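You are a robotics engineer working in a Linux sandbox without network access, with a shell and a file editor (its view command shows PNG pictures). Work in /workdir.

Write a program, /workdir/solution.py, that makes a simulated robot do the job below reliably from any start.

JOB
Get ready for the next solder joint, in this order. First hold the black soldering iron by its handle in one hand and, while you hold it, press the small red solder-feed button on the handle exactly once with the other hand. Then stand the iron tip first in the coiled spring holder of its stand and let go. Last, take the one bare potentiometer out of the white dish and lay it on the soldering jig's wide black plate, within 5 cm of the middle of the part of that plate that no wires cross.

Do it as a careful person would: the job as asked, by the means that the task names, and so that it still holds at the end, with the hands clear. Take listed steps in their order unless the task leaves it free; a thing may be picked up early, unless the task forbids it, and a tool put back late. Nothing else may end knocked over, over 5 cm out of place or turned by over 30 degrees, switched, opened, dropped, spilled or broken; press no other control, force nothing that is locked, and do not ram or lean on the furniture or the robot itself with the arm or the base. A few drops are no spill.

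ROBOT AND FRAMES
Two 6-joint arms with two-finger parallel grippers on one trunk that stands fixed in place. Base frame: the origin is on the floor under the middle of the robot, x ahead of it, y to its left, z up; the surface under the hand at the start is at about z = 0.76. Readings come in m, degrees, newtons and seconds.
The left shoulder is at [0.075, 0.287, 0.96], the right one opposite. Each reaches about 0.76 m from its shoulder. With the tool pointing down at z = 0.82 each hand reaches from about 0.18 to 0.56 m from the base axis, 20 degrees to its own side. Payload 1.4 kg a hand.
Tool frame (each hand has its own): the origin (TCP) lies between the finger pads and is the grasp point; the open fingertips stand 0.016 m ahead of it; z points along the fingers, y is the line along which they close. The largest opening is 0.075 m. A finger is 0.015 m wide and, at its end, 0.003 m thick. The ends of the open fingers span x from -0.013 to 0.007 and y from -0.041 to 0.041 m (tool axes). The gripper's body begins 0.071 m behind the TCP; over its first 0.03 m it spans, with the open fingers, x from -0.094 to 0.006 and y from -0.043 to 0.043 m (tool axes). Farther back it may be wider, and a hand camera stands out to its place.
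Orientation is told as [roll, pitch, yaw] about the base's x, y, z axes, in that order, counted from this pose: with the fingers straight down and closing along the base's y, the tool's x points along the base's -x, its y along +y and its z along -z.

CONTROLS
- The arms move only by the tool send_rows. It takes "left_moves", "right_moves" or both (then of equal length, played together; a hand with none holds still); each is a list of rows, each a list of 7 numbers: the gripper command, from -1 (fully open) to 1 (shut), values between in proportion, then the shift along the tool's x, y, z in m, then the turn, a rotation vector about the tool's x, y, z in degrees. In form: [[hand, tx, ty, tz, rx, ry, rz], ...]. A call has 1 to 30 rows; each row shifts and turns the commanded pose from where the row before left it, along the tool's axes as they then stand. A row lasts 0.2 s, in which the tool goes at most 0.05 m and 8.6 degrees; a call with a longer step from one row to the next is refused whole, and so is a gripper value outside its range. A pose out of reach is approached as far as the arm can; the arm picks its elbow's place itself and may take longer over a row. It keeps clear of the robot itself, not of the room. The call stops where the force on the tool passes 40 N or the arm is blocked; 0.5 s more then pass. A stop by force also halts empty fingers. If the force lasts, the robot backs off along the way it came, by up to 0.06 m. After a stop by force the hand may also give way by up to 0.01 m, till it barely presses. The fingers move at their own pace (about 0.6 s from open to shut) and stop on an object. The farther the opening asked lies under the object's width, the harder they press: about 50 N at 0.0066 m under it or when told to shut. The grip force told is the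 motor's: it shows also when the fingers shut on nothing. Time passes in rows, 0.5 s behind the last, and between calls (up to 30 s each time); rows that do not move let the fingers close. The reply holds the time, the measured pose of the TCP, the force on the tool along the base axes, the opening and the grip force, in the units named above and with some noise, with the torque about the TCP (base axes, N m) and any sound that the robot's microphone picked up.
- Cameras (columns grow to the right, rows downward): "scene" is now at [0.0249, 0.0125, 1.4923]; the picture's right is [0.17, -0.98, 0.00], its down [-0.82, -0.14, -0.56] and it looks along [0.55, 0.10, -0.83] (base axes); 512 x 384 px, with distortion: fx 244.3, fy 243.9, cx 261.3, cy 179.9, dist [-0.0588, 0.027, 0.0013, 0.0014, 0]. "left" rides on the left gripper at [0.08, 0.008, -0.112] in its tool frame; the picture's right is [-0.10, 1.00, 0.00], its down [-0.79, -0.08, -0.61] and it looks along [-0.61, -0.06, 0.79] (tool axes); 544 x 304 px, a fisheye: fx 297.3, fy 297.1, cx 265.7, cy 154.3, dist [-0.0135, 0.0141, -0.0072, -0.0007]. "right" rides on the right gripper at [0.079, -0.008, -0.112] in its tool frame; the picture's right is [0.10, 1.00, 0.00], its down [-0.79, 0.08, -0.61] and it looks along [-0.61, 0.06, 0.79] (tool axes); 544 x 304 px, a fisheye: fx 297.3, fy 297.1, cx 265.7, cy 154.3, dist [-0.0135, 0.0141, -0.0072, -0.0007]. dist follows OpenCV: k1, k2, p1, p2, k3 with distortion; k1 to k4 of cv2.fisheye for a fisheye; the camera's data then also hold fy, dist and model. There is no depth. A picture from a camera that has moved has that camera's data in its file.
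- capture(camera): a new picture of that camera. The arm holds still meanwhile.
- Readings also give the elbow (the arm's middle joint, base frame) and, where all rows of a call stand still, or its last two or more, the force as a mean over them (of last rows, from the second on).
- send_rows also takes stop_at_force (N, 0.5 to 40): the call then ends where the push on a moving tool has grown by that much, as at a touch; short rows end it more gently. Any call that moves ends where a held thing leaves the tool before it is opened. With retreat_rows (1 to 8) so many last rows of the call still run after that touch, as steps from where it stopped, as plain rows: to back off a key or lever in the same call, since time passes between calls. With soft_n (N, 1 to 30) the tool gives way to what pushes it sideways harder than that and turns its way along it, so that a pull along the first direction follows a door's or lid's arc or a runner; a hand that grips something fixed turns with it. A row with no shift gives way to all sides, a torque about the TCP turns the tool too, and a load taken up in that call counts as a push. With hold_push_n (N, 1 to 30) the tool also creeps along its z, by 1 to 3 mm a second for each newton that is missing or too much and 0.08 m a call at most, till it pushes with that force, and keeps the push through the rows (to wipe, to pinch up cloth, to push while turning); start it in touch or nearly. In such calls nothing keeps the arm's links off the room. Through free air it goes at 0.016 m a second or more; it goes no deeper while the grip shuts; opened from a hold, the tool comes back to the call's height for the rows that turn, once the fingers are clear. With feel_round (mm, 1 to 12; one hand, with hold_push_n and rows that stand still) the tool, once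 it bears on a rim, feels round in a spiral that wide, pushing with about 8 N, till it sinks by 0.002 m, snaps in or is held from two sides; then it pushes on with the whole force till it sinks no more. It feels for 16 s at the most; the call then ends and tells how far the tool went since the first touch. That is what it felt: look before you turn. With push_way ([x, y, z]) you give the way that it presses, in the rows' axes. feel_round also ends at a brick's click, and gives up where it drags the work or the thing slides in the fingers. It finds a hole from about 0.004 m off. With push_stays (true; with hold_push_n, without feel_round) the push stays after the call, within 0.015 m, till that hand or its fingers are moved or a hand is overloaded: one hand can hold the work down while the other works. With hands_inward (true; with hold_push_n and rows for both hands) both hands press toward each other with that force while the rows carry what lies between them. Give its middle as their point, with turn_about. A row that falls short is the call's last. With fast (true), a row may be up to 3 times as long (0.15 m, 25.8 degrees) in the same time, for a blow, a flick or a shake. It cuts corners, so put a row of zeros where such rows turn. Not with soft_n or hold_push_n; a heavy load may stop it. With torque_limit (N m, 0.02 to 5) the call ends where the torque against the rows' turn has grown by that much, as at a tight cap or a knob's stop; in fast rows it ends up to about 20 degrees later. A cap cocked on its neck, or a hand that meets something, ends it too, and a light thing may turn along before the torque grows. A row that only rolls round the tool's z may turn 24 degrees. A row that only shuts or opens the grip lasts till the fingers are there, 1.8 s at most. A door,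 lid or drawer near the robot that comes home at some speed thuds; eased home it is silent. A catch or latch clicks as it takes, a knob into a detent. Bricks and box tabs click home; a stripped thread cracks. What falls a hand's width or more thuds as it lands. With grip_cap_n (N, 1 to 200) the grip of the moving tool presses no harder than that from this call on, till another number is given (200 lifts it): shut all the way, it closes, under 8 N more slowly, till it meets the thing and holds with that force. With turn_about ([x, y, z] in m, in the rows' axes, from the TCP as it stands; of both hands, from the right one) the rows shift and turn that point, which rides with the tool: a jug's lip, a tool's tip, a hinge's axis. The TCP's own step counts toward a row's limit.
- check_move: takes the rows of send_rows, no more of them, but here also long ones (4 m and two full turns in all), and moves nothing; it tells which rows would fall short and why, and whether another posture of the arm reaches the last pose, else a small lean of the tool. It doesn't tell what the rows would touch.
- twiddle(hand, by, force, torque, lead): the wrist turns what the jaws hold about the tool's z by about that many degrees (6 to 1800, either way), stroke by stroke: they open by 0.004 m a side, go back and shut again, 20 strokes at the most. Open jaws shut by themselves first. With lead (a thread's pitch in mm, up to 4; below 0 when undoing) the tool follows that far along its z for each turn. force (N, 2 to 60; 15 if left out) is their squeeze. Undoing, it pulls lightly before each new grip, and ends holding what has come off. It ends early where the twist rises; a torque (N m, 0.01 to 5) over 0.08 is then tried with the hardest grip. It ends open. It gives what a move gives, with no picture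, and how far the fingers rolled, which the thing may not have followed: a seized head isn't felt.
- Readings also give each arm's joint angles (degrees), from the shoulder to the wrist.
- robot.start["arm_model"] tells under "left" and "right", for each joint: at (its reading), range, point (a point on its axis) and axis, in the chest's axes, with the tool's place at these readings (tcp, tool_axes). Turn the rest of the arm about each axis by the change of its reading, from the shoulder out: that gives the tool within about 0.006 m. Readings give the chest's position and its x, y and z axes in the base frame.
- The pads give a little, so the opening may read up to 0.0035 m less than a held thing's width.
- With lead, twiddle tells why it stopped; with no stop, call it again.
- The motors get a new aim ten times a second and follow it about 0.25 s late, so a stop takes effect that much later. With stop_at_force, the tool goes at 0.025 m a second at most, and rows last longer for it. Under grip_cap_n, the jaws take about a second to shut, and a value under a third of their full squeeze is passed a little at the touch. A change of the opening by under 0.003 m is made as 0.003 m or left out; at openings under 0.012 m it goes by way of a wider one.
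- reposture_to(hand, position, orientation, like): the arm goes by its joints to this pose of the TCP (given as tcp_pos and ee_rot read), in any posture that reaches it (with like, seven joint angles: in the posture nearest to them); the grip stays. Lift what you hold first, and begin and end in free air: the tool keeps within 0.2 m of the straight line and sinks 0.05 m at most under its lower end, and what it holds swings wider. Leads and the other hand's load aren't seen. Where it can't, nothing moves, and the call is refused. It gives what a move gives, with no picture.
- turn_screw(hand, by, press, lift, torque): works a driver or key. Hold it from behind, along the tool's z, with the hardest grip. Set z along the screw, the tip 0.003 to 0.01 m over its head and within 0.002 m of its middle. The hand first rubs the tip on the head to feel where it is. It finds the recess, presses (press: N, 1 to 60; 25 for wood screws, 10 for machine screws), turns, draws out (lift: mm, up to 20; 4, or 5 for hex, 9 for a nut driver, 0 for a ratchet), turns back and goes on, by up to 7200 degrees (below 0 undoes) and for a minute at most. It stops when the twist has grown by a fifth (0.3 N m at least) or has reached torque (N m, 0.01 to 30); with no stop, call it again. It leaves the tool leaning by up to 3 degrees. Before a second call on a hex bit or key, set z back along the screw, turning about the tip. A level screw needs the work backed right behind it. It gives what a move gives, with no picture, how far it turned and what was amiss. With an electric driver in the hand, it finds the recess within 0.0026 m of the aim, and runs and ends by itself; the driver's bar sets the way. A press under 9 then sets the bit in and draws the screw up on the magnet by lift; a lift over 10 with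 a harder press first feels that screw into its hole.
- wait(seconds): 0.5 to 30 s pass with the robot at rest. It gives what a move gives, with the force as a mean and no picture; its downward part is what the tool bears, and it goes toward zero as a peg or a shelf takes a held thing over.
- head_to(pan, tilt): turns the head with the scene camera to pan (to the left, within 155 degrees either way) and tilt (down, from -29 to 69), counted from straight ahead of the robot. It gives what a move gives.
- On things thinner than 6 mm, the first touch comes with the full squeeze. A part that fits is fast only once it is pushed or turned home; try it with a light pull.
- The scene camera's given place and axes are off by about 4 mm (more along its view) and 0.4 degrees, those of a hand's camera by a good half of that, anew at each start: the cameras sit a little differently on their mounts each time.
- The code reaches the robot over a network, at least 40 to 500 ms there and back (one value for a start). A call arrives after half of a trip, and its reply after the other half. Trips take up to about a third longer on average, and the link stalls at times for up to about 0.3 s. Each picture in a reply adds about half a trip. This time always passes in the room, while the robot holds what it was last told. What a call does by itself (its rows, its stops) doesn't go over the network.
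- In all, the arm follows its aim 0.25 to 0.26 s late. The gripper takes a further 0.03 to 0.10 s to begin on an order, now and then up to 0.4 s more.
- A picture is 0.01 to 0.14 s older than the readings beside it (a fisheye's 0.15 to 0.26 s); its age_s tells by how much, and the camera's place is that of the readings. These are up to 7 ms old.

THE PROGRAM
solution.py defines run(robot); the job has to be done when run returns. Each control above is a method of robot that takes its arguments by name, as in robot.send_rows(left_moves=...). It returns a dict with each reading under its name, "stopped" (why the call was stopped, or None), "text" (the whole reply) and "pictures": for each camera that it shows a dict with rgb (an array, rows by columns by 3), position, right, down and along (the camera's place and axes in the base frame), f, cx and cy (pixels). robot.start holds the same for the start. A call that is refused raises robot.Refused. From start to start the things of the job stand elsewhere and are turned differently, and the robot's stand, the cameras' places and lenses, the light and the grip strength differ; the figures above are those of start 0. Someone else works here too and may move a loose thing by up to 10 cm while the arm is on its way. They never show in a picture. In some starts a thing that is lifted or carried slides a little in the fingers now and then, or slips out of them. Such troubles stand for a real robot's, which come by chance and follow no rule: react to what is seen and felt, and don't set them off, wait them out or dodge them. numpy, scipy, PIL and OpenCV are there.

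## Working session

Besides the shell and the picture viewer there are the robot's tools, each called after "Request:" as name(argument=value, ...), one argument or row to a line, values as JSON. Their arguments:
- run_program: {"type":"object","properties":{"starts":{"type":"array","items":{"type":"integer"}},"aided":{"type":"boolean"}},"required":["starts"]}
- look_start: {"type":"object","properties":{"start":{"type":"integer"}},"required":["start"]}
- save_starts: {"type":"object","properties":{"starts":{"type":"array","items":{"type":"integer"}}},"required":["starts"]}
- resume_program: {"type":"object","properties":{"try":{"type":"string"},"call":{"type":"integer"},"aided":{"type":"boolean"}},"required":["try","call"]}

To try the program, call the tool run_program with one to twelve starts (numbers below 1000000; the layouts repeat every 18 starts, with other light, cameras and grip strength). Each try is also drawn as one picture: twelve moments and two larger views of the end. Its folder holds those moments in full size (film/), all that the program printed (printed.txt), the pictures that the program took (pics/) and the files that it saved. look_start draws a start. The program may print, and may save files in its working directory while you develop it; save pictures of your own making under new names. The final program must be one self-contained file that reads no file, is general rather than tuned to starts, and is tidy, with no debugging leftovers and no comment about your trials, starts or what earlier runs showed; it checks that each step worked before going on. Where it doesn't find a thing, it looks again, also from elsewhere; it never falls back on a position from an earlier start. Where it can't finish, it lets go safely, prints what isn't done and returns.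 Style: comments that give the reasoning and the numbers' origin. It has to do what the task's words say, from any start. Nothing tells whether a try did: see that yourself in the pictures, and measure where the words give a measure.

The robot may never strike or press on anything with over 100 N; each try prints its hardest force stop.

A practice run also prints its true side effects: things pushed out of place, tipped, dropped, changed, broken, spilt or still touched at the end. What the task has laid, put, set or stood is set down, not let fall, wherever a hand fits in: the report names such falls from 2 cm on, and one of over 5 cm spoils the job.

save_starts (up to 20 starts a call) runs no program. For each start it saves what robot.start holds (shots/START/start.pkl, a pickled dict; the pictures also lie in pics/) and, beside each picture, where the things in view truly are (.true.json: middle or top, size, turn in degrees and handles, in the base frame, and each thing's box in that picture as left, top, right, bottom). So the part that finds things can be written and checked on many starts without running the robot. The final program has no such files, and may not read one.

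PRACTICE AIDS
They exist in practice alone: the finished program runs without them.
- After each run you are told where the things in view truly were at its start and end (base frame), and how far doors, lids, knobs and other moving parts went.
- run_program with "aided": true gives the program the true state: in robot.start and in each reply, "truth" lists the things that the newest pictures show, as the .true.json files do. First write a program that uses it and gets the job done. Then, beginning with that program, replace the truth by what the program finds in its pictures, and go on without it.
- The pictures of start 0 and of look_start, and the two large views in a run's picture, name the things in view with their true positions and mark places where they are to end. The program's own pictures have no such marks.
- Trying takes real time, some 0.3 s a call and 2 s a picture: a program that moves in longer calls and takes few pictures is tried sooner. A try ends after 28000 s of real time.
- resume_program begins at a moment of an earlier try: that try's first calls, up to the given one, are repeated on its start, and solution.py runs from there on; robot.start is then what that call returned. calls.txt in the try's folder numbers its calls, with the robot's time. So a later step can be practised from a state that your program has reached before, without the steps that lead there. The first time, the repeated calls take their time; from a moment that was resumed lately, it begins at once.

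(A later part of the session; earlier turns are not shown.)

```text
truly, at the start (base frame, m): soldering iron middle [0.343, -0.269, 0.771], turned 112.0 degrees; solder feed button middle [0.347, -0.268, 0.782], slid to -0.0 (shut 0.0, open 0.002); spring holder top [0.564, -0.166, 0.777], turned -90.0 degrees; jig-held potentiometer middle [0.52, 0.236, 0.773], turned -90.0 degrees; black jig plate top [0.38, 0.045, 0.779], turned -95.0 degrees; jig-held potentiometer middle [0.345, -0.002, 0.772], turned -95.0 degrees; potentiometer shaft middle [0.344, -0.014, 0.77], turned to 150.0 degrees (shut 0.0, open 300.0); jig-held potentiometer middle [0.361, -0.004, 0.772], turned -95.0 degrees; potentiometer shaft middle [0.36, -0.016, 0.77], turned to 150.0 degrees (shut 0.0, open 300.0); lead plug middle [0.377, 0.106, 0.763], turned to -0.1 degrees (shut 0.0, open 100.0); jig-held potentiometer middle [0.376, -0.005, 0.772], turned -95.0 degrees; jig-held potentiometer middle [0.392, -0.006, 0.772], turned -95.0 degrees; jig-held potentiometer middle [0.407, -0.008, 0.772], turned -95.0 degrees; soldering jig middle [0.419, -0.004, 0.77], turned -95.0 degrees; short paper sheet middle [0.387, -0.208, 0.76], its own corners [[0.311, -0.126, 0.76], [0.297, -0.266, 0.761], [0.461, -0.284, 0.76], [0.479, -0.156, 0.76]], 100% lying open; wire lead middle [0.366, 0.205, 0.762], turned 95.0 degrees
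truly, at the end (base frame, m): soldering iron middle [0.565, -0.162, 0.887], turned -152.0 degrees; solder feed button middle [0.553, -0.163, 0.89], slid to -0.0 (shut 0.0, open 0.002); spring holder top [0.55, -0.169, 0.778], turned -73.0 degrees; jig-held potentiometer middle [0.385, 0.048, 0.787], turned -109.0 degrees; black jig plate top [0.379, 0.057, 0.779], turned -96.0 degrees; lead dish middle [0.405, 0.59, 0.773], turned -90.0 degrees; solder feed tube middle [0.529, -0.41, 0.811]; kitchen scale tare button middle [0.349, 0.72, 0.779], slid to -0.0 (shut 0.0, open 0.002); cream card sheet middle [0.454, 0.312, 0.76], its own corners [[0.314, 0.502, 0.76], [0.31, 0.132, 0.76], [0.593, 0.122, 0.761], [0.597, 0.492, 0.76]], 100% lying open; iron cable middle [0.533, -0.325, 0.839]; red wire end middle [0.358, 0.215, 0.762], turned to -0.0 degrees (shut 0.0, open 40.0); yellow wire end middle [0.361, 0.215, 0.762], turned to 0.0 degrees (shut 0.0, open 40.0); short paper sheet middle [0.387, -0.208, 0.76], its own corners [[0.311, -0.126, 0.76], [0.297, -0.266, 0.76], [0.461, -0.284, 0.76], [0.479, -0.156, 0.76]], 100% lying open; wire lead middle [0.361, 0.21, 0.762], turned 101.0 degrees; wire lead middle [0.438, 0.228, 0.765], turned -70.0 degrees; packing tape roll middle [0.513, -0.274, 0.797], turned -90.0 degrees
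truly, parts that move: solder feed button slides from 0 (shut) to 2 (open) mm: -0 at the start, -0 to 2 on the way, -0 at the end; potentiometer shaft turns from 0 (shut) to 300 (open) degrees: 150 at the start, 150 to 150 on the way, 150 at the end; potentiometer shaft turns from 0 (shut) to 300 (open) degrees: 150 at the start, 150 to 150 on the way, 150 at the end; lead plug turns from 0 (shut) to 100 (open) degrees: -0.1 at the start, -0.3 to -0.1 on the way, -0.3 at the end; lead plug turns from 0 (shut) to 100 (open) degrees: -0 at the start, -0 to -0 on the way, -0 at the end; lead plug turns from 0 (shut) to 100 (open) degrees: -0 at the start, -0 to -0 on the way, -0 at the end; lead wire turns from 0 (shut) to 100 (open) degrees: 0 at the start, 0 to 0 on the way, 0 at the end; lead plug turns from 0 (shut) to 100 (open) degrees: -0 at the start, -0 to -0 on the way, -0 at the end

start 40: the program ran to its end; ended at 218 s after 184 calls; force stops 0; side effects: none; picture: runs/022_start40/film.png
truly, at the start (base frame, m): soldering iron middle [0.421, -0.235, 0.771], turned 110.0 degrees; solder feed button middle [0.424, -0.233, 0.782], slid to -0.0 (shut 0.0, open 0.002); spring holder top [0.614, -0.166, 0.777], turned -90.0 degrees; jig-held potentiometer middle [0.57, 0.236, 0.773], turned -90.0 degrees; black jig plate top [0.43, 0.045, 0.779], turned -95.0 degrees; jig-held potentiometer middle [0.395, -0.002, 0.772], turned -95.0 degrees; lead plug middle [0.427, 0.106, 0.763], turned to -0.1 degrees (shut 0.0, open 100.0); jig-held potentiometer middle [0.411, -0.004, 0.772], turned -95.0 degrees; jig-held potentiometer middle [0.426, -0.005, 0.772], turned -95.0 degrees; jig-held potentiometer middle [0.442, -0.006,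 0.772], turned -95.0 degrees; soldering jig middle [0.469, -0.004, 0.77], turned -95.0 degrees; jig-held potentiometer middle [0.457, -0.008, 0.772], turned -95.0 degrees; lead plug middle [0.507, 0.114, 0.777], turned to 0.0 degrees (shut 0.0, open 100.0); jig-held potentiometer middle [0.473, -0.009, 0.772], turned -95.0 degrees; lead wire middle [0.505, 0.022, 0.78], turned to -0.7 degrees (shut 0.0, open 100.0); jig-held potentiometer middle [0.489, -0.01, 0.772], turned -95.0 degrees
truly, at the end (base frame, m): soldering iron middle [0.627, -0.161, 0.887], turned -167.0 degrees; solder feed button middle [0.615, -0.162, 0.889], slid to -0.0 (shut 0.0, open 0.002); spring holder top [0.614, -0.166, 0.777], turned -90.0 degrees; jig-held potentiometer middle [0.44, 0.023, 0.787], turned -89.0 degrees; black jig plate top [0.432, 0.044, 0.779], turned -95.0 degrees; lead dish middle [0.455, 0.59, 0.773], turned -90.0 degrees; kitchen scale tare button middle [0.399, 0.72, 0.779], slid to -0.0 (shut 0.0, open 0.002); iron cable middle [0.563, -0.341, 0.847]; cream card sheet middle [0.504, 0.312, 0.76], its own corners [[0.364, 0.502, 0.76], [0.36, 0.132, 0.76], [0.643, 0.122, 0.761], [0.647, 0.492, 0.76]], 100% lying open; solder feed tube middle [0.58, -0.393, 0.81]; red wire end middle [0.414, 0.21, 0.762], turned to -0.0 degrees (shut 0.0, open 40.0); yellow wire end middle [0.417, 0.21, 0.762], turned to 0.0 degrees (shut 0.0, open 40.0); wire lead middle [0.416, 0.205, 0.762], turned 95.0 degrees; short paper sheet middle [0.441, -0.206, 0.761], its own corners [[0.365, -0.123, 0.76], [0.352, -0.264, 0.76], [0.515, -0.282, 0.76], [0.534, -0.153, 0.76]], 100% lying open; wire lead middle [0.491, 0.225, 0.762], turned -73.0 degrees; kitchen scale middle [0.485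, 0.775, 0.769], turned -90.0 degrees
truly, parts that move: solder feed button slides from 0 (shut) to 2 (open) mm: -0 at the start, -0 to 2 on the way, -0 at the end; lead plug turns from 0 (shut) to 100 (open) degrees: -0.1 at the start, -0.1 to -0.1 on the way, -0.1 at the end; lead plug turns from 0 (shut) to 100 (open) degrees: 0 at the start, 0 to 0 on the way, 0 at the end; lead wire turns from 0 (shut) to 100 (open) degrees: -0.7 at the start, -0.7 to 0 on the way, 0 at the end; lead plug turns from 0 (shut) to 100 (open) degrees: -0 at the start, -0 to -0 on the way, -0 at the end; lead plug turns from 0 (shut) to 100 (open) degrees: -0 at the start, -0 to -0 on the way, -0 at the end; lead plug turns from 0 (shut) to 100 (open) degrees: -0 at the start, -0 to -0 on the way, -0 at the end; lead wire turns from 0 (shut) to 100 (open) degrees: 0 at the start, 0 to 0 on the way, 0 at the end

start 41: the program ran to its end; ended at 225 s after 208 calls; force stops 0; side effects: none; picture: runs/022_start41/film.png
truly, at the start (base frame, m): soldering iron middle [0.443, -0.255, 0.771], turned 105.0 degrees; spring holder top [0.664, -0.166, 0.777], turned -90.0 degrees; jig-held potentiometer middle [0.62, 0.236, 0.773], turned -90.0 degrees; black jig plate top [0.48, 0.045, 0.779], turned -95.0 degrees; jig-held potentiometer middle [0.445, -0.002, 0.772], turned -95.0 degrees; jig-held potentiometer middle [0.461, -0.004, 0.772], turned -95.0 degrees; jig-held potentiometer middle [0.476, -0.005, 0.772], turned -95.0 degrees; jig-held potentiometer middle [0.492, -0.006, 0.772], turned -95.0 degrees; jig-held potentiometer middle [0.508, -0.008, 0.772], turned -95.0 degrees; soldering jig middle [0.519, -0.004, 0.77], turned -95.0 degrees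; jig-held potentiometer middle [0.523, -0.009, 0.772], turned -95.0 degrees; jig-held potentiometer middle [0.539, -0.01, 0.772], turned -95.0 degrees; lead plug middle [0.557, 0.113, 0.777], turned to 0.0 degrees (shut 0.0, open 100.0); lead wire middle [0.555, 0.022, 0.78], turned to -0.7 degrees (shut 0.0, open 100.0); iron cable middle [0.529, -0.608, 0.764]; solder feed tube middle [0.517, -0.641, 0.764]
truly, at the end (base frame, m): soldering iron middle [0.678, -0.157, 0.887], turned -154.0 degrees; solder feed button middle [0.666, -0.159, 0.889], slid to -0.0 (shut 0.0, open 0.002); spring holder top [0.665, -0.165, 0.777], turned -91.0 degrees; jig-held potentiometer middle [0.497, 0.055, 0.787], turned -78.0 degrees; black jig plate top [0.48, 0.045, 0.779], turned -95.0 degrees; lead dish middle [0.505, 0.59, 0.773], turned -90.0 degrees; red wire end middle [0.464, 0.21, 0.762], turned to -0.0 degrees (shut 0.0, open 40.0); yellow wire end middle [0.467, 0.21, 0.762], turned to 0.0 degrees (shut 0.0, open 40.0); cream card sheet middle [0.554, 0.312, 0.76], its own corners [[0.414, 0.502, 0.76], [0.41, 0.132, 0.76], [0.693, 0.122, 0.761], [0.697, 0.492, 0.76]], 100% lying open; wire lead middle [0.466, 0.205, 0.762], turned 95.0 degrees; wire lead middle [0.538, 0.228, 0.765], turned -71.0 degrees; lead wire middle [0.47, 0.17, 0.762], turned to 0.0 degrees (shut 0.0, open 100.0); short paper sheet middle [0.487, -0.208, 0.76], its own corners [[0.411, -0.126, 0.76], [0.397, -0.266, 0.76], [0.561, -0.284, 0.76], [0.579, -0.156, 0.76]], 100% lying open; wire lead middle [0.54, 0.225, 0.762], turned -73.0 degrees
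truly, parts that move: lead plug turns from 0 (shut) to 100 (open) degrees: 0 at the start, -0.5 to 0 on the way, -0.5 at the end; lead wire turns from 0 (shut) to 100 (open) degrees: -0.7 at the start, -0.7 to 0 on the way, 0 at the end; lead plug turns from 0 (shut) to 100 (open) degrees: -0 at the start, -0 to -0 on the way, -0 at the end; lead plug turns from 0 (shut) to 100 (open) degrees: -0 at the start, -0 to -0 on the way, -0 at the end; lead plug turns from 0 (shut) to 100 (open) degrees: -0 at the start, -0 to -0 on the way, -0 at the end; lead plug turns from 0 (shut) to 100 (open) degrees: -0 at the start, -0 to -0 on the way, -0 at the end; lead plug turns from 0 (shut) to 100 (open) degrees: 0 at the start, 0 to 0 on the way, 0 at the end; lead plug turns from 0 (shut) to 100 (open) degrees: -0 at the start, -0 to -0 on the way, -0 at the end

start 43: the program ran to its end; ended at 226 s after 188 calls; force stops 0; side effects: none; picture: runs/022_start43/film.png
truly, at the start (base frame, m): soldering iron middle [0.418, -0.19, 0.771], turned 102.0 degrees; solder feed button middle [0.422, -0.188, 0.782], slid to -0.0 (shut 0.0, open 0.002); spring holder top [0.614, -0.116, 0.777], turned -90.0 degrees; jig-held potentiometer middle [0.57, 0.286, 0.773], turned -90.0 degrees; black jig plate top [0.43, 0.095, 0.779], turned -95.0 degrees; jig-held potentiometer middle [0.395, 0.048, 0.772], turned -95.0 degrees; potentiometer shaft middle [0.394, 0.036, 0.77], turned to 150.0 degrees (shut 0.0, open 300.0); jig-held potentiometer middle [0.411, 0.046, 0.772], turned -95.0 degrees; jig-held potentiometer middle [0.426, 0.045, 0.772], turned -95.0 degrees; lead plug middle [0.427, 0.156, 0.763], turned to -0.1 degrees (shut 0.0,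 open 100.0); jig-held potentiometer middle [0.442, 0.044, 0.772], turned -95.0 degrees; short paper sheet middle [0.437, -0.158, 0.76], its own corners [[0.361, -0.076, 0.76], [0.347, -0.216, 0.76], [0.511, -0.234, 0.76], [0.529, -0.106, 0.76]], 100% lying open; jig-held potentiometer middle [0.457, 0.042, 0.772], turned -95.0 degrees; soldering jig middle [0.469, 0.046, 0.77], turned -95.0 degrees; jig-held potentiometer middle [0.473, 0.041, 0.772], turned -95.0 degrees; wire lead middle [0.416, 0.255, 0.762], turned 95.0 degrees
truly, at the end (base frame, m): soldering iron middle [0.635, -0.104, 0.887], turned -170.0 degrees; solder feed button middle [0.623, -0.103, 0.889], slid to -0.0 (shut 0.0, open 0.002); spring holder top [0.621, -0.108, 0.777], turned -96.0 degrees; jig-held potentiometer middle [0.439, 0.104, 0.787], turned -92.0 degrees; black jig plate top [0.433, 0.095, 0.779], turned -96.0 degrees; red wire end middle [0.414, 0.26, 0.762], turned to -0.0 degrees (shut 0.0, open 40.0); yellow wire end middle [0.417, 0.26, 0.762], turned to 0.0 degrees (shut 0.0, open 40.0); lead dish middle [0.455, 0.64, 0.773], turned -90.0 degrees; wire lead middle [0.416, 0.255, 0.762], turned 95.0 degrees; cream card sheet middle [0.504, 0.362, 0.76], its own corners [[0.364, 0.552, 0.76], [0.36, 0.182, 0.76], [0.643, 0.172, 0.761], [0.647, 0.542, 0.76]], 100% lying open; wire lead middle [0.488, 0.278, 0.765], turned -71.0 degrees; lead wire middle [0.42, 0.22, 0.762], turned to 0.0 degrees (shut 0.0, open 100.0); wire lead middle [0.49, 0.275, 0.762], turned -73.0 degrees; red wire end middle [0.491, 0.274, 0.766], turned to -0.0 degrees (shut 0.0, open 40.0); yellow wire end middle [0.49, 0.273, 0.764], turned to -0.1 degrees (shut 0.0, open 40.0); wire lead middle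 [0.499, 0.271, 0.762], turned -65.0 degrees
truly, parts that move: solder feed button slides from 0 (shut) to 2 (open) mm: -0 at the start, -0 to 2 on the way, -0 at the end; potentiometer shaft turns from 0 (shut) to 300 (open) degrees: 150 at the start, 150 to 150 on the way, 150 at the end; lead plug turns from 0 (shut) to 100 (open) degrees: -0.1 at the start, -0.4 to -0.1 on the way, -0.4 at the end; lead plug turns from 0 (shut) to 100 (open) degrees: -0 at the start, -0 to -0 on the way, -0 at the end; lead plug turns from 0 (shut) to 100 (open) degrees: 0 at the start, 0 to 0 on the way, 0 at the end; lead plug turns from 0 (shut) to 100 (open) degrees: -0 at the start, -0 to -0 on the way, -0 at the end; lead plug turns from 0 (shut) to 100 (open) degrees: -0 at the start, -0 to -0 on the way, -0 at the end; lead wire turns from 0 (shut) to 100 (open) degrees: 0 at the start, 0 to 0 on the way, 0 at the end

start 44: the program ran to its end; ended at 218 s after 162 calls; force stops 0; side effects: none; picture: runs/022_start44/film.png
truly, at the start (base frame, m): soldering iron middle [0.365, -0.299, 0.771], turned 96.0 degrees; solder feed button middle [0.369, -0.298, 0.782], slid to -0.0 (shut 0.0, open 0.002); spring holder top [0.564, -0.216, 0.777], turned -90.0 degrees; jig-held potentiometer middle [0.52, 0.186, 0.773], turned -90.0 degrees; black jig plate top [0.38, -0.005, 0.779], turned -95.0 degrees; short paper sheet middle [0.387, -0.258, 0.76], its own corners [[0.311, -0.176, 0.76], [0.297, -0.316, 0.76], [0.461, -0.334, 0.76], [0.479, -0.206, 0.76]], 100% lying open; pen cap middle [0.457, -0.252, 0.763], turned 94.0 degrees; packing tape roll middle [0.513, -0.324, 0.797], turned -90.0 degrees; jig-held potentiometer middle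 [0.345, -0.052, 0.772], turned -95.0 degrees; potentiometer shaft middle [0.344, -0.065, 0.77], turned to 150.0 degrees (shut 0.0, open 300.0); jig-held potentiometer middle [0.361, -0.054, 0.772], turned -95.0 degrees; lead plug middle [0.377, 0.056, 0.763], turned to -0.2 degrees (shut 0.0, open 100.0); potentiometer shaft middle [0.36, -0.066, 0.77], turned to 150.0 degrees (shut 0.0, open 300.0); jig-held potentiometer middle [0.376, -0.055, 0.772], turned -95.0 degrees; potentiometer shaft middle [0.375, -0.067, 0.77], turned to 150.0 degrees (shut 0.0, open 300.0); jig-held potentiometer middle [0.392, -0.056, 0.772], turned -95.0 degrees
truly, at the end (base frame, m): soldering iron middle [0.577, -0.207, 0.886], turned -149.0 degrees; solder feed button middle [0.565, -0.21, 0.889], slid to -0.0 (shut 0.0, open 0.002); spring holder top [0.564, -0.216, 0.777], turned -90.0 degrees; jig-held potentiometer middle [0.379, -0.014, 0.787], turned -88.0 degrees; black jig plate top [0.38, -0.005, 0.779], turned -95.0 degrees; lead dish middle [0.405, 0.54, 0.773], turned -90.0 degrees; iron cable middle [0.531, -0.378, 0.851]; solder feed tube middle [0.526, -0.446, 0.812]; short paper sheet middle [0.387, -0.258, 0.76], its own corners [[0.311, -0.176, 0.76], [0.297, -0.316, 0.76], [0.461, -0.334, 0.76], [0.479, -0.206, 0.76]], 100% lying open; packing tape roll middle [0.513, -0.324, 0.797], turned -90.0 degrees; kitchen scale middle [0.435, 0.725, 0.769], turned -90.0 degrees; cream card sheet middle [0.454, 0.262, 0.76], its own corners [[0.314, 0.452, 0.76], [0.31, 0.082, 0.76], [0.593, 0.072, 0.761], [0.597, 0.442, 0.76]], 100% lying open; pen cap middle [0.457, -0.251, 0.763], turned 94.0 degrees; heat dial middle [0.57, -0.566, 0.795], turned to 162.0 degrees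 (shut 0.0, open 270.0); spare solder spool middle [0.57, -0.495, 0.775], turned -90.0 degrees; circuit board middle [0.517, -0.314, 0.761], turned -97.0 degrees
truly, parts that move: solder feed button slides from 0 (shut) to 2 (open) mm: -0 at the start, -0 to 1.8 on the way, -0 at the end; potentiometer shaft turns from 0 (shut) to 300 (open) degrees: 150 at the start, 150 to 150 on the way, 150 at the end; lead plug turns from 0 (shut) to 100 (open) degrees: -0.2 at the start, -0.2 to -0.2 on the way, -0.2 at the end; potentiometer shaft turns from 0 (shut) to 300 (open) degrees: 150 at the start, 150 to 150 on the way, 150 at the end; potentiometer shaft turns from 0 (shut) to 300 (open) degrees: 150 at the start, 150 to 150 on the way, 150 at the end; lead plug turns from 0 (shut) to 100 (open) degrees: -0 at the start, -0 to -0 on the way, -0 at the end; lead plug turns from 0 (shut) to 100 (open) degrees: -0 at the start, -0 to -0 on the way, -0 at the end; lead plug turns from 0 (shut) to 100 (open) degrees: -0 at the start, -0 to -0 on the way, -0 at the end

start 47: the program ran to its end; ended at 174 s after 143 calls; force stops 0; side effects: feed tube is still touched; picture: runs/022_start47/film.png
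truly, at the start (base frame, m): soldering iron middle [0.29, -0.169, 0.771], turned 105.0 degrees; solder feed button middle [0.294, -0.168, 0.782], slid to -0.0 (shut 0.0, open 0.002); spring holder top [0.514, -0.066, 0.777], turned -90.0 degrees; jig-held potentiometer middle [0.47, 0.336, 0.773], turned -90.0 degrees; black jig plate top [0.33, 0.145, 0.779], turned -95.0 degrees; short paper sheet middle [0.337, -0.108, 0.76], its own corners [[0.261, -0.026, 0.76], [0.247, -0.166, 0.761], [0.411, -0.184, 0.76], [0.429, -0.056, 0.76]], 100% lying open; jig-held potentiometer middle [0.295, 0.098, 0.772], turned -95.0 degrees; jig-held potentiometer middle [0.311, 0.096, 0.772], turned -95.0 degrees; lead plug middle [0.327, 0.206, 0.763], turned to -0.1 degrees (shut 0.0, open 100.0); jig-held potentiometer middle [0.326, 0.095, 0.772], turned -95.0 degrees; packing tape roll middle [0.463, -0.174, 0.797], turned -90.0 degrees; potentiometer shaft middle [0.294, 0.086, 0.77], turned to 150.0 degrees (shut 0.0, open 300.0); pen cap middle [0.407, -0.102, 0.763], turned 94.0 degrees; jig-held potentiometer middle [0.342, 0.094, 0.772], turned -95.0 degrees; potentiometer shaft middle [0.31, 0.084, 0.77], turned to 150.0 degrees (shut 0.0, open 300.0); potentiometer shaft middle [0.325, 0.083, 0.77], turned to 150.0 degrees (shut 0.0, open 300.0)
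truly, at the end (base frame, m): soldering iron middle [0.259, -0.54, 0.897], turned -164.0 degrees; solder feed button middle [0.247, -0.535, 0.9], slid to -0.0 (shut 0.0, open 0.002); spring holder top [0.514, -0.066, 0.777], turned -90.0 degrees; jig-held potentiometer middle [0.349, 0.158, 0.787], turned -97.0 degrees; black jig plate top [0.331, 0.146, 0.779], turned -95.0 degrees; solder feed tube middle [0.346, -0.596, 0.858]; iron cable middle [0.386, -0.569, 0.849]; red wire end middle [0.314, 0.31, 0.762], turned to -0.0 degrees (shut 0.0, open 40.0); cream card sheet middle [0.404, 0.412, 0.76], its own corners [[0.264, 0.602, 0.76], [0.26, 0.232, 0.76], [0.543, 0.222, 0.761], [0.547, 0.592, 0.76]], 100% lying open; yellow wire end middle [0.317, 0.31, 0.762], turned to -0.0 degrees (shut 0.0, open 40.0); wire lead middle [0.316, 0.305, 0.762], turned 95.0 degrees; wire lead middle [0.387, 0.327, 0.763], turned -70.0 degrees; wire lead middle [0.39, 0.325, 0.762], turned -73.0 degrees; lead plug middle [0.291, 0.672, 0.766], turned to -0.0 degrees (shut 0.0, open 100.0); red wire end middle [0.39, 0.323, 0.764], turned to -0.0 degrees (shut 0.0, open 40.0); yellow wire end middle [0.388, 0.322, 0.763], turned to -0.3 degrees (shut 0.0, open 40.0)
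truly, parts that move: solder feed button slides from 0 (shut) to 2 (open) mm: -0 at the start, -0 to 2 on the way, -0 at the end; lead plug turns from 0 (shut) to 100 (open) degrees: -0.1 at the start, -0.5 to -0 on the way, -0 at the end; potentiometer shaft turns from 0 (shut) to 300 (open) degrees: 150 at the start, 150 to 150 on the way, 150 at the end; potentiometer shaft turns from 0 (shut) to 300 (open) degrees: 150 at the start, 150 to 150 on the way, 150 at the end; potentiometer shaft turns from 0 (shut) to 300 (open) degrees: 150 at the start, 150 to 150 on the way, 150 at the end; lead plug turns from 0 (shut) to 100 (open) degrees: 0 at the start, 0 to 0 on the way, 0 at the end; lead plug turns from 0 (shut) to 100 (open) degrees: -0 at the start, -0 to -0 on the way, -0 at the end; lead plug turns from 0 (shut) to 100 (open) degrees: -0 at the start, -0 to -0 on the way, -0 at the end

start 49: the program ran to its end; ended at 240 s after 187 calls; force stops 0; side effects: none; picture: runs/022_start49/film.png
truly, at the start (base frame, m): soldering iron middle [0.228, -0.249, 0.771], turned 96.0 degrees; solder feed button middle [0.232, -0.248, 0.782], slid to -0.0 (shut 0.0, open 0.002); spring holder top [0.464, -0.166, 0.777], turned -90.0 degrees; jig-held potentiometer middle [0.42, 0.236, 0.773], turned -90.0 degrees; black jig plate top [0.28, 0.045, 0.779], turned -95.0 degrees; packing tape roll middle [0.413, -0.274, 0.797], turned -90.0 degrees; short paper sheet middle [0.287, -0.208, 0.76], its own corners [[0.211, -0.126, 0.76], [0.197, -0.266, 0.761], [0.361, -0.284, 0.76], [0.379, -0.156, 0.76]], 100% lying open; pen cap middle [0.357, -0.202, 0.763], turned 95.0 degrees; circuit board middle [0.417, -0.264, 0.761],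 turned -97.0 degrees; jig-held potentiometer middle [0.261, -0.004, 0.772], turned -95.0 degrees; jig-held potentiometer middle [0.245, -0.002, 0.772], turned -95.0 degrees; jig-held potentiometer middle [0.276, -0.005, 0.772], turned -95.0 degrees; jig-held potentiometer middle [0.292, -0.006, 0.772], turned -95.0 degrees; potentiometer shaft middle [0.26, -0.016, 0.77], turned to 150.0 degrees (shut 0.0, open 300.0); potentiometer shaft middle [0.244, -0.014, 0.77], turned to 150.0 degrees (shut 0.0, open 300.0); potentiometer shaft middle [0.275, -0.017, 0.77], turned to 150.0 degrees (shut 0.0, open 300.0)
truly, at the end (base frame, m): soldering iron middle [0.478, -0.162, 0.887], turned -174.0 degrees; solder feed button middle [0.466, -0.162, 0.889], slid to -0.0 (shut 0.0, open 0.002); spring holder top [0.464, -0.166, 0.777], turned -90.0 degrees; jig-held potentiometer middle [0.284, 0.031, 0.787], turned -89.0 degrees; black jig plate top [0.279, 0.045, 0.779], turned -94.0 degrees; lead plug middle [0.241, 0.572, 0.766], turned to -0.0 degrees (shut 0.0, open 100.0); lead plug middle [0.241, 0.59, 0.766], turned to -0.0 degrees (shut 0.0, open 100.0); lead dish middle [0.305, 0.59, 0.773], turned -90.0 degrees; lead plug middle [0.241, 0.622, 0.766], turned to -0.0 degrees (shut 0.0, open 100.0); iron cable middle [0.429, -0.336, 0.853]; solder feed tube middle [0.431, -0.394, 0.812]; heat dial middle [0.47, -0.516, 0.795], turned to 162.0 degrees (shut 0.0, open 270.0); cream card sheet middle [0.354, 0.312, 0.76], its own corners [[0.214, 0.502, 0.76], [0.21, 0.132, 0.76], [0.493, 0.122, 0.761], [0.497, 0.492, 0.76]], 100% lying open; spare solder spool middle [0.47, -0.445, 0.775], turned -90.0 degrees; feed dial middle [0.47, -0.565, 0.795], turned to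 90.0 degrees (shut 0.0, open 270.0); station power switch middle [0.477, -0.616, 0.835], turned to -13.0 degrees (shut -13.0, open 13.0)
truly, parts that move: solder feed button slides from 0 (shut) to 2 (open) mm: -0 at the start, -0 to 2 on the way, -0 at the end; potentiometer shaft turns from 0 (shut) to 300 (open) degrees: 150 at the start, 150 to 150 on the way, 150 at the end; potentiometer shaft turns from 0 (shut) to 300 (open) degrees: 150 at the start, 150 to 150 on the way, 150 at the end; potentiometer shaft turns from 0 (shut) to 300 (open) degrees: 150 at the start, 150 to 150 on the way, 150 at the end; lead plug turns from 0 (shut) to 100 (open) degrees: -0 at the start, -0 to -0 on the way, -0 at the end; lead wire turns from 0 (shut) to 100 (open) degrees: 0 at the start, 0 to 0 on the way, 0 at the end; lead plug turns from 0 (shut) to 100 (open) degrees: -0 at the start, -0 to -0 on the way, -0 at the end; lead wire turns from 0 (shut) to 100 (open) degrees: -0 at the start, -0 to -0 on the way, -0 at the end

start 50: the program ran to its end; ended at 211 s after 183 calls; force stops 0; side effects: none; picture: runs/022_start50/film.png
truly, at the start (base frame, m): soldering iron middle [0.4, -0.199, 0.771], turned 109.0 degrees; solder feed button middle [0.403, -0.197, 0.782], slid to -0.0 (shut 0.0, open 0.002); spring holder top [0.614, -0.116, 0.777], turned -90.0 degrees; jig-held potentiometer middle [0.57, 0.286, 0.773], turned -90.0 degrees; black jig plate top [0.43, 0.095, 0.779], turned -95.0 degrees; short paper sheet middle [0.437, -0.158, 0.76], its own corners [[0.361, -0.076, 0.76], [0.347, -0.216, 0.76], [0.511, -0.234, 0.76], [0.529, -0.106, 0.76]], 100% lying open; jig-held potentiometer middle [0.395, 0.048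, 0.772], turned -95.0 degrees; jig-held potentiometer middle [0.411, 0.046, 0.772], turned -95.0 degrees; jig-held potentiometer middle [0.426, 0.045, 0.772], turned -95.0 degrees; lead plug middle [0.427, 0.156, 0.763], turned to -0.1 degrees (shut 0.0, open 100.0); jig-held potentiometer middle [0.442, 0.044, 0.772], turned -95.0 degrees; jig-held potentiometer middle [0.457, 0.042, 0.772], turned -95.0 degrees; lower paper sheet middle [0.478, -0.045, 0.76], its own corners [[0.376, 0.062, 0.76], [0.355, -0.128, 0.761], [0.58, -0.154, 0.76], [0.6, 0.039, 0.76]], 100% lying open; soldering jig middle [0.469, 0.046, 0.77], turned -95.0 degrees; wire lead middle [0.416, 0.255, 0.762], turned 95.0 degrees; pen cap middle [0.507, -0.152, 0.763], turned 95.0 degrees
truly, at the end (base frame, m): soldering iron middle [0.627, -0.115, 0.886], turned -154.0 degrees; solder feed button middle [0.615, -0.114, 0.889], slid to -0.0 (shut 0.0, open 0.002); spring holder top [0.613, -0.121, 0.777], turned -92.0 degrees; jig-held potentiometer middle [0.449, 0.091, 0.787], turned -87.0 degrees; black jig plate top [0.43, 0.095, 0.779], turned -95.0 degrees; lead dish middle [0.455, 0.64, 0.773], turned -90.0 degrees; red wire end middle [0.414, 0.26, 0.762], turned to -0.0 degrees (shut 0.0, open 40.0); yellow wire end middle [0.417, 0.26, 0.762], turned to 0.0 degrees (shut 0.0, open 40.0); cream card sheet middle [0.504, 0.362, 0.76], its own corners [[0.364, 0.552, 0.76], [0.36, 0.182, 0.76], [0.643, 0.172, 0.761], [0.647, 0.542, 0.76]], 100% lying open; wire lead middle [0.416, 0.255, 0.762], turned 95.0 degrees; wire lead middle [0.488, 0.278, 0.765], turned -71.0 degrees; lead wire middle [0.42, 0.22, 0.762], turned to 0.0 degrees (shut 0.0, open 100.0); wire lead middle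 [0.49, 0.275, 0.762], turned -73.0 degrees; red wire end middle [0.491, 0.274, 0.766], turned to -0.0 degrees (shut 0.0, open 40.0); yellow wire end middle [0.49, 0.273, 0.764], turned to -0.1 degrees (shut 0.0, open 40.0); wire lead middle [0.499, 0.271, 0.762], turned -65.0 degrees
truly, parts that move: solder feed button slides from 0 (shut) to 2 (open) mm: -0 at the start, -0 to 2 on the way, -0 at the end; lead plug turns from 0 (shut) to 100 (open) degrees: -0.1 at the start, -0.3 to -0.1 on the way, -0.3 at the end; lead plug turns from 0 (shut) to 100 (open) degrees: -0 at the start, -0 to -0 on the way, -0 at the end; lead plug turns from 0 (shut) to 100 (open) degrees: -0 at the start, -0 to -0 on the way, -0 at the end; lead wire turns from 0 (shut) to 100 (open) degrees: 0 at the start, 0 to 0 on the way, 0 at the end; lead plug turns from 0 (shut) to 100 (open) degrees: -0 at the start, -0 to -0 on the way, -0 at the end; lead plug turns from 0 (shut) to 100 (open) degrees: 0 at the start, 0 to 0 on the way, 0 at the end; lead wire turns from 0 (shut) to 100 (open) degrees: -0 at the start, -0 to -0 on the way, -0 at the end

start 52: the program ran to its end; ended at 225 s after 196 calls; force stops 0; side effects: none; picture: runs/022_start52/film.png
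truly, at the start (base frame, m): soldering iron middle [0.398, -0.2, 0.771], turned 111.0 degrees; solder feed button middle [0.402, -0.198, 0.782], slid to -0.0 (shut 0.0, open 0.002); spring holder top [0.614, -0.116, 0.777], turned -90.0 degrees; jig-held potentiometer middle [0.57, 0.286, 0.773], turned -90.0 degrees; black jig plate top [0.43, 0.095, 0.779], turned -95.0 degrees; jig-held potentiometer middle [0.395, 0.048, 0.772], turned -95.0 degrees; potentiometer shaft middle [0.394, 0.036, 0.77], turned to 150.0 degrees (shut 0.0, open 300.0); short paper sheet middle [0.437, -0.158, 0.76], its own corners [[0.361, -0.076, 0.76], [0.347, -0.216, 0.761], [0.511, -0.234, 0.76], [0.529, -0.106, 0.76]], 100% lying open; jig-held potentiometer middle [0.411, 0.046, 0.772], turned -95.0 degrees; potentiometer shaft middle [0.41, 0.034, 0.77], turned to 150.0 degrees (shut 0.0, open 300.0); jig-held potentiometer middle [0.426, 0.045, 0.772], turned -95.0 degrees; potentiometer shaft middle [0.425, 0.033, 0.77], turned to 150.0 degrees (shut 0.0, open 300.0); lead plug middle [0.427, 0.156, 0.763], turned to -0.1 degrees (shut 0.0, open 100.0); jig-held potentiometer middle [0.442, 0.044, 0.772], turned -95.0 degrees; potentiometer shaft middle [0.441, 0.031, 0.77], turned to 150.0 degrees (shut 0.0, open 300.0); jig-held potentiometer middle [0.457, 0.042, 0.772], turned -95.0 degrees
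truly, at the end (base frame, m): soldering iron middle [0.64, -0.103, 0.886], turned -145.0 degrees; solder feed button middle [0.628, -0.102, 0.888], slid to -0.0 (shut 0.0, open 0.002); spring holder top [0.626, -0.111, 0.777], turned -75.0 degrees; jig-held potentiometer middle [0.443, 0.096, 0.787], turned -86.0 degrees; black jig plate top [0.43, 0.095, 0.779], turned -95.0 degrees; lead dish middle [0.455, 0.64, 0.773], turned -90.0 degrees; red wire end middle [0.414, 0.26, 0.762], turned to -0.0 degrees (shut 0.0, open 40.0); yellow wire end middle [0.417, 0.26, 0.762], turned to 0.0 degrees (shut 0.0, open 40.0); cream card sheet middle [0.504, 0.362, 0.76], its own corners [[0.364, 0.552, 0.76], [0.36, 0.182, 0.76], [0.643, 0.172, 0.761], [0.647, 0.542, 0.76]], 100% lying open; wire lead middle [0.416, 0.255, 0.762], turned 95.0 degrees; wire lead middle [0.484, 0.276, 0.762], turned -73.0 degrees; lead wire middle [0.42, 0.22, 0.762], turned to 0.0 degrees (shut 0.0, open 100.0); wire lead middle [0.49, 0.275, 0.762], turned -73.0 degrees; yellow wire end middle [0.486, 0.271, 0.762], turned to -0.5 degrees (shut 0.0, open 40.0); red wire end middle [0.487, 0.272, 0.763], turned to -0.1 degrees (shut 0.0, open 40.0); wire lead middle [0.499, 0.271, 0.762], turned -65.0 degrees
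truly, parts that move: solder feed button slides from 0 (shut) to 2 (open) mm: -0 at the start, -0 to 2 on the way, -0 at the end; potentiometer shaft turns from 0 (shut) to 300 (open) degrees: 150 at the start, 150 to 150 on the way, 150 at the end; potentiometer shaft turns from 0 (shut) to 300 (open) degrees: 150 at the start, 150 to 150 on the way, 150 at the end; potentiometer shaft turns from 0 (shut) to 300 (open) degrees: 150 at the start, 150 to 150 on the way, 150 at the end; lead plug turns from 0 (shut) to 100 (open) degrees: -0.1 at the start, -0.4 to -0.1 on the way, -0.4 at the end; potentiometer shaft turns from 0 (shut) to 300 (open) degrees: 150 at the start, 150 to 150 on the way, 150 at the end; lead plug turns from 0 (shut) to 100 (open) degrees: -0 at the start, -0 to -0 on the way, -0 at the end; lead plug turns from 0 (shut) to 100 (open) degrees: -0 at the start, -0 to -0 on the way, -0 at the end
```

```bash
cd /workdir; cat v; ./v 22 'While|Not done|clicks|stands|short|measure|force|Traceback'
```

```text
#!/bin/sh
# view dev logs: ./v RUN [grep pattern]
for d in /workdir/runs/$(printf %03d $1)_start*; do echo "== $d"; sed 's/stopped in row.*was asked.*got/force stop/' $d/dev.txt | grep -E "${2:-.}"; done
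== /workdir/runs/022_start36
[c39 p7 t39.8]   * stopped in row 4 (right hand): the held thing left the tool; the commanded pose is now the measured one []
[c39 p7 t39.8] While pressing the iron's button and standing it in its coil: the right hand was stopped: stopped in row 4 (right hand): the held thing left the tool; the commanded pose is now the measured one.
[c107 p26 t115.9] clicks 1
[c128 p35 t147.2] measure [ 9.5 -1.   0. ] [ 5.  -4.9  0. ] 0.02468 match [0.87 0.83] [0.0337 0.0537]
[c134 p38 t152.7] measure [-2.6  0.7  0. ] [ 1.3 -0.8  0. ] 0.02224 match [0.87 0.88] [0.0223 0.0299]
[c139 p41 t158.6] measure [1.  3.4 0. ] [-0.7 -0.4  0. ] -0.01306 match [0.84 0.87] [-0.0144 -0.0096]
[c140 p41 t163.1] short 0.006523 [-6.2, -2.3, 5.1]
[c146 p43 t172.3] stands -0.006171 -11.58 -0.07286 0.7877739
== /workdir/runs/022_start37
[c62 p19 t73.8] clicks 1
[c72 p23 t94.1] While pressing the iron's button and standing it in its coil: the coil is no longer where it was.
[c81 p27 t111.8] While pressing the iron's button and standing it in its coil: the coil is no longer where it was.
[c90 p31 t129.7] While pressing the iron's button and standing it in its coil: the coil is no longer where it was.
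[c99 p35 t147.3] While pressing the iron's button and standing it in its coil: the coil is no longer where it was.
[c108 p39 t165.4] While pressing the iron's button and standing it in its coil: the coil is no longer where it was.
[c132 p39 t200.8] Not done: pressing the iron's button and standing it in its coil, since the coil is no longer where it was.
== /workdir/runs/022_start38
[c34 p7 t42.3]   * stopped in row 4 (right hand): the held thing left the tool; the commanded pose is now the measured one ['heard: thud']
[c34 p7 t42.3] While pressing the iron's button and standing it in its coil: the right hand was stopped: stopped in row 4 (right hand): the held thing left the tool; the commanded pose is now the measured one.
[c66 p14 t82.2]   * stopped in row 4 (right hand): the held thing left the tool; the commanded pose is now the measured one []
[c66 p14 t82.2] While pressing the iron's button and standing it in its coil: the right hand was stopped: stopped in row 4 (right hand): the held thing left the tool; the commanded pose is now the measured one.
[c129 p33 t166.0] clicks 1
[c150 p42 t202.8] measure [ 2.9 -7.3  0. ] [1.4 4.4 0. ] 0.03991 match [0.84 0.76] [0.0411 0.0429]
[c156 p45 t209.0] measure [-2.   4.1  0. ] [0.6 0.6 0. ] 0.02416 match [0.85 0.81] [0.0213 0.0151]
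[c161 p48 t215.9] measure [-2.3  8.9  0. ] [ 2.8 -7.1  0. ] -0.02105 match [0.85 0.81] [-0.0234 -0.0242]
[c162 p48 t220.7] short 0.008377 [-1.4, -2.3, 5.2]
[c163 p48 t222.2] short 0.007751 [-6.8, -1.8, 7.8]
[c165 p48 t224.7] short -0.0004208 [0.4, -0.8, 1.9]
[c171 p50 t234.6] stands -0.006301 -15.9 -0.08677 0.7007219
== /workdir/runs/022_start39
[c82 p27 t74.3] clicks 1
[c104 p36 t104.8] measure [-4.6  2.1  0. ] [ 4.9 -1.4  0. ] 0.01653 match [0.86 0.9 ] [0.0171 0.0179]
[c109 p39 t109.4] measure [-0.7  1.6  0. ] [ 3.2 -0.7  0. ] -0.02601 match [0.83 0.89] [-0.0262 -0.0214]
[c110 p39 t112.6] short 0.0101 [-1.6, -0.9, 6.1]
[c111 p39 t113.8] short 0.008557 [-4.8, -2.4, 9.9]
[c113 p39 t115.9] short 0.009526 [-1.4, -2.2, 8.2]
[c115 p39 t118.5]   * stopped in row 4 (right hand): the force on the tool passed its limit at 40 N (the readings are from after the stop); the commanded pose is now the measured one []
[c115 p39 t118.5] short 0.01118 [4.7, -0.5, -0.3]
[c122 p41 t127.7] stands 0.007395 -14.58 -0.08325 0.7346045
== /workdir/runs/022_start40
[c80 p27 t84.6] clicks 1
[c102 p36 t117.3] measure [3.2 2.2 0. ] [-0.2 -2.6  0. ] 0.05351 match [0.74 0.75] [0.0558 0.059 ]
[c107 p39 t121.2] measure [-2.1  4.8  0. ] [ 1.3 -3.   0. ] 0.02005 match [0.73 0.83] [0.0197 0.022 ]
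[c112 p42 t126.9] measure [-1.8  4.9  0. ] [ 2.6 -3.7  0. ] -0.03077 match [0.79 0.82] [-0.0323 -0.0233]
[c113 p42 t130.6] short 0.005436 [-5.7, -1.1, 4.6]
[c119 p44 t140.1] stands -0.005649 -9.746 -0.09769 0.5563509
== /workdir/runs/022_start41
[c58 p15 t62.1] clicks 2
[c80 p24 t92.9] measure [-2.4  2.8  0. ] [-0.5 -0.5  0. ] 0.05579 match [0.86 0.77] [0.0539 0.0483]
[c85 p27 t99.7] measure [1.3 5.2 0. ] [-3.8 -1.1  0. ] -0.02412 match [0.77 0.86] [-0.0264 -0.0283]
[c86 p27 t103.1] short 0.01383 [-9.0, -1.4, 5.6]
[c87 p27 t104.6] short 0.01317 [-5.4, -0.9, 7.4]
[c89 p27 t107.0] short 0.01324 [-3.4, -2.9, 7.2]
[c91 p27 t109.4] short 0.01318 [-1.1, -1.3, 6.7]
[c98 p29 t118.6] stands -0.001468 -16.16 -0.08531 0.36823744
[c99 p30 t118.6] While pressing the iron's button and standing it in its coil: the iron isn't seen standing in the coil.
[c109 p34 t131.7] While pressing the iron's button and standing it in its coil: the head doesn't see the iron.
[c118 p38 t139.5] While pressing the iron's button and standing it in its coil: the head doesn't see the iron.
[c127 p42 t147.7] While pressing the iron's button and standing it in its coil: the head doesn't see the iron.
[c136 p46 t155.6] While pressing the iron's button and standing it in its coil: that place is out of reach.
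[c137 p46 t156.9] Not done: pressing the iron's button and standing it in its coil, since that place is out of reach.
[c208 p64 t224.7] Not done: one press of the feed button; it clicked 2 times.
== /workdir/runs/022_start43
[c56 p15 t67.2] clicks 1
[c77 p24 t98.6] measure [-10.6  -3.    0. ] [ 2.  -1.3  0. ] 0.03843 match [0.86 0.79] [0.039  0.0153]
[c82 p27 t102.4] measure [-1.3 -1.9  0. ] [-1.4  4.3  0. ] 0.02678 match [0.88 0.76] [0.0238 0.0155]
[c88 p30 t106.7] measure [-3.3  6.2  0. ] [ 2.3 -3.8  0. ] 0.02136 match [0.86 0.77] [0.0209 0.0071]
[c94 p33 t111.4] measure [-2.8 -1.9  0. ] [-1.6  4.3  0. ] 0.02324 match [0.86 0.71] [0.0199 0.0136]
[c100 p36 t115.8] measure [0.4 5.2 0. ] [-1.  -0.4  0. ] 0.03409 match [0.87 0.76] [0.0316 0.0321]
[c105 p39 t122.4] measure [4.3 4.4 0. ] [-1.5 -2.1  0. ] -0.0242 match [0.85 0.81] [-0.0248 -0.0235]
[c106 p39 t126.2] short 0.0115 [-3.8, -1.6, 5.7]
[c107 p39 t127.8] short 0.01089 [-3.6, -1.3, 5.7]
[c109 p39 t130.4] short 0.01115 [-0.6, -0.4, 6.2]
[c111 p39 t133.0] short 0.01146 [-2.0, -1.3, 6.1]
[c118 p41 t143.2] stands -0.004605 -18.98 -0.0978 0.5651065
== /workdir/runs/022_start44
[c66 p19 t80.5] clicks 3
[c88 p28 t115.7] measure [0.2 3.9 0. ] [-2.   0.4  0. ] 0.05075 match [0.88 0.71] [0.0476 0.0422]
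[c93 p31 t123.5] measure [-3.5  6.2  0. ] [ 0.8 -2.4  0. ] -0.02834 match [0.84 0.87] [-0.0316 -0.0315]
[c94 p31 t127.3] short -4.427e-05 [1.0, 0.3, 1.8]
[c100 p33 t136.6] stands -0.004968 -16.52 -0.07555 0.5945766
[c162 p46 t217.4] Not done: one press of the feed button; it clicked 3 times.
== /workdir/runs/022_start47
[c40 p9 t46.3] While pressing the iron's button and standing it in its coil: the right hand doesn't see the button.
[c44 p11 t49.8] While pressing the iron's button and standing it in its coil: the right hand doesn't see the button.
[c48 p13 t53.2] While pressing the iron's button and standing it in its coil: the right hand doesn't see the button.
[c52 p15 t56.6] While pressing the iron's button and standing it in its coil: the right hand doesn't see the button.
[c56 p17 t60.0] While pressing the iron's button and standing it in its coil: the right hand doesn't see the button.
[c70 p17 t80.9] Not done: pressing the iron's button and standing it in its coil, since the right hand doesn't see the button.
[c143 p32 t173.2] Not done: one press of the feed button; it clicked 0 times.
== /workdir/runs/022_start49
[c83 p27 t96.2] clicks 1
[c104 p36 t130.4] measure [-1.6 17.1  0. ] [ 3.3 -4.4  0. ] 0.03471 match [0.79 0.86] [0.0288 0.0283]
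[c110 p39 t135.7] measure [-1.7  1.5  0. ] [ 1.4 -0.5  0. ] 0.02673 match [0.79 0.87] [0.0263 0.0263]
[c115 p42 t142.3] measure [-0.2  8.2  0. ] [-1. -4.  0.] -0.02007 match [0.72 0.88] [-0.0234 -0.0209]
[c116 p42 t146.6] short 0.001428 [-0.7, -1.3, 2.8]
[c122 p44 t156.2] stands -0.002206 -14.91 -0.07459 0.85020864
== /workdir/runs/022_start50
[c78 p27 t80.0] clicks 1
[c99 p36 t110.5] measure [9.7 0.7 0. ] [-1.7  1.5  0. ] 0.04673 match [0.88 0.78] [0.0468 0.0644]
[c105 p39 t115.2] measure [-1.1  4.9  0. ] [-0.2  1.1  0. ] 0.01892 match [0.83 0.81] [0.0155 0.01  ]
[c110 p42 t120.7] measure [2.9 5.5 0. ] [ 0.5 -2.9  0. ] -0.01183 match [0.88 0.84] [-0.0124 -0.0079]
[c111 p42 t124.9] short 0.01206 [-2.3, -1.1, 6.4]
[c112 p42 t126.4] short 0.0118 [-7.0, -2.0, 7.4]
[c114 p42 t128.9] short 0.01199 [-0.4, -1.2, 6.9]
[c116 p42 t131.5] short 0.01193 [-1.5, -1.1, 5.5]
[c123 p44 t141.4] stands -0.001705 -12.74 -0.0862 0.77365535
== /workdir/runs/022_start52
[c71 p23 t76.0] clicks 1
[c92 p32 t106.6] measure [-6.2 -1.4  0. ] [ 3.6 -0.4  0. ] 0.04098 match [0.85 0.84] [0.042  0.0379]
[c98 p35 t111.6] measure [-2.7  2.1  0. ] [0.6 1.3 0. ] 0.02315 match [0.84 0.87] [0.0208 0.024 ]
[c103 p38 t117.5] measure [4.6 6.  0. ] [-1.6 -0.5  0. ] -0.008407 match [0.86 0.89] [-0.0102 -0.0074]
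[c104 p38 t121.9] short 0.01383 [-5.2, -1.8, 5.3]
[c105 p38 t123.4] short 0.01281 [-4.7, -1.0, 6.4]
[c107 p38 t126.0] short 0.01289 [-2.9, -2.5, 7.4]
[c109 p38 t128.6] short 0.009008 [4.6, 0.9, -0.8]
[c115 p40 t137.4] stands -0.01789 -10.44 -0.09164 0.4681206
```

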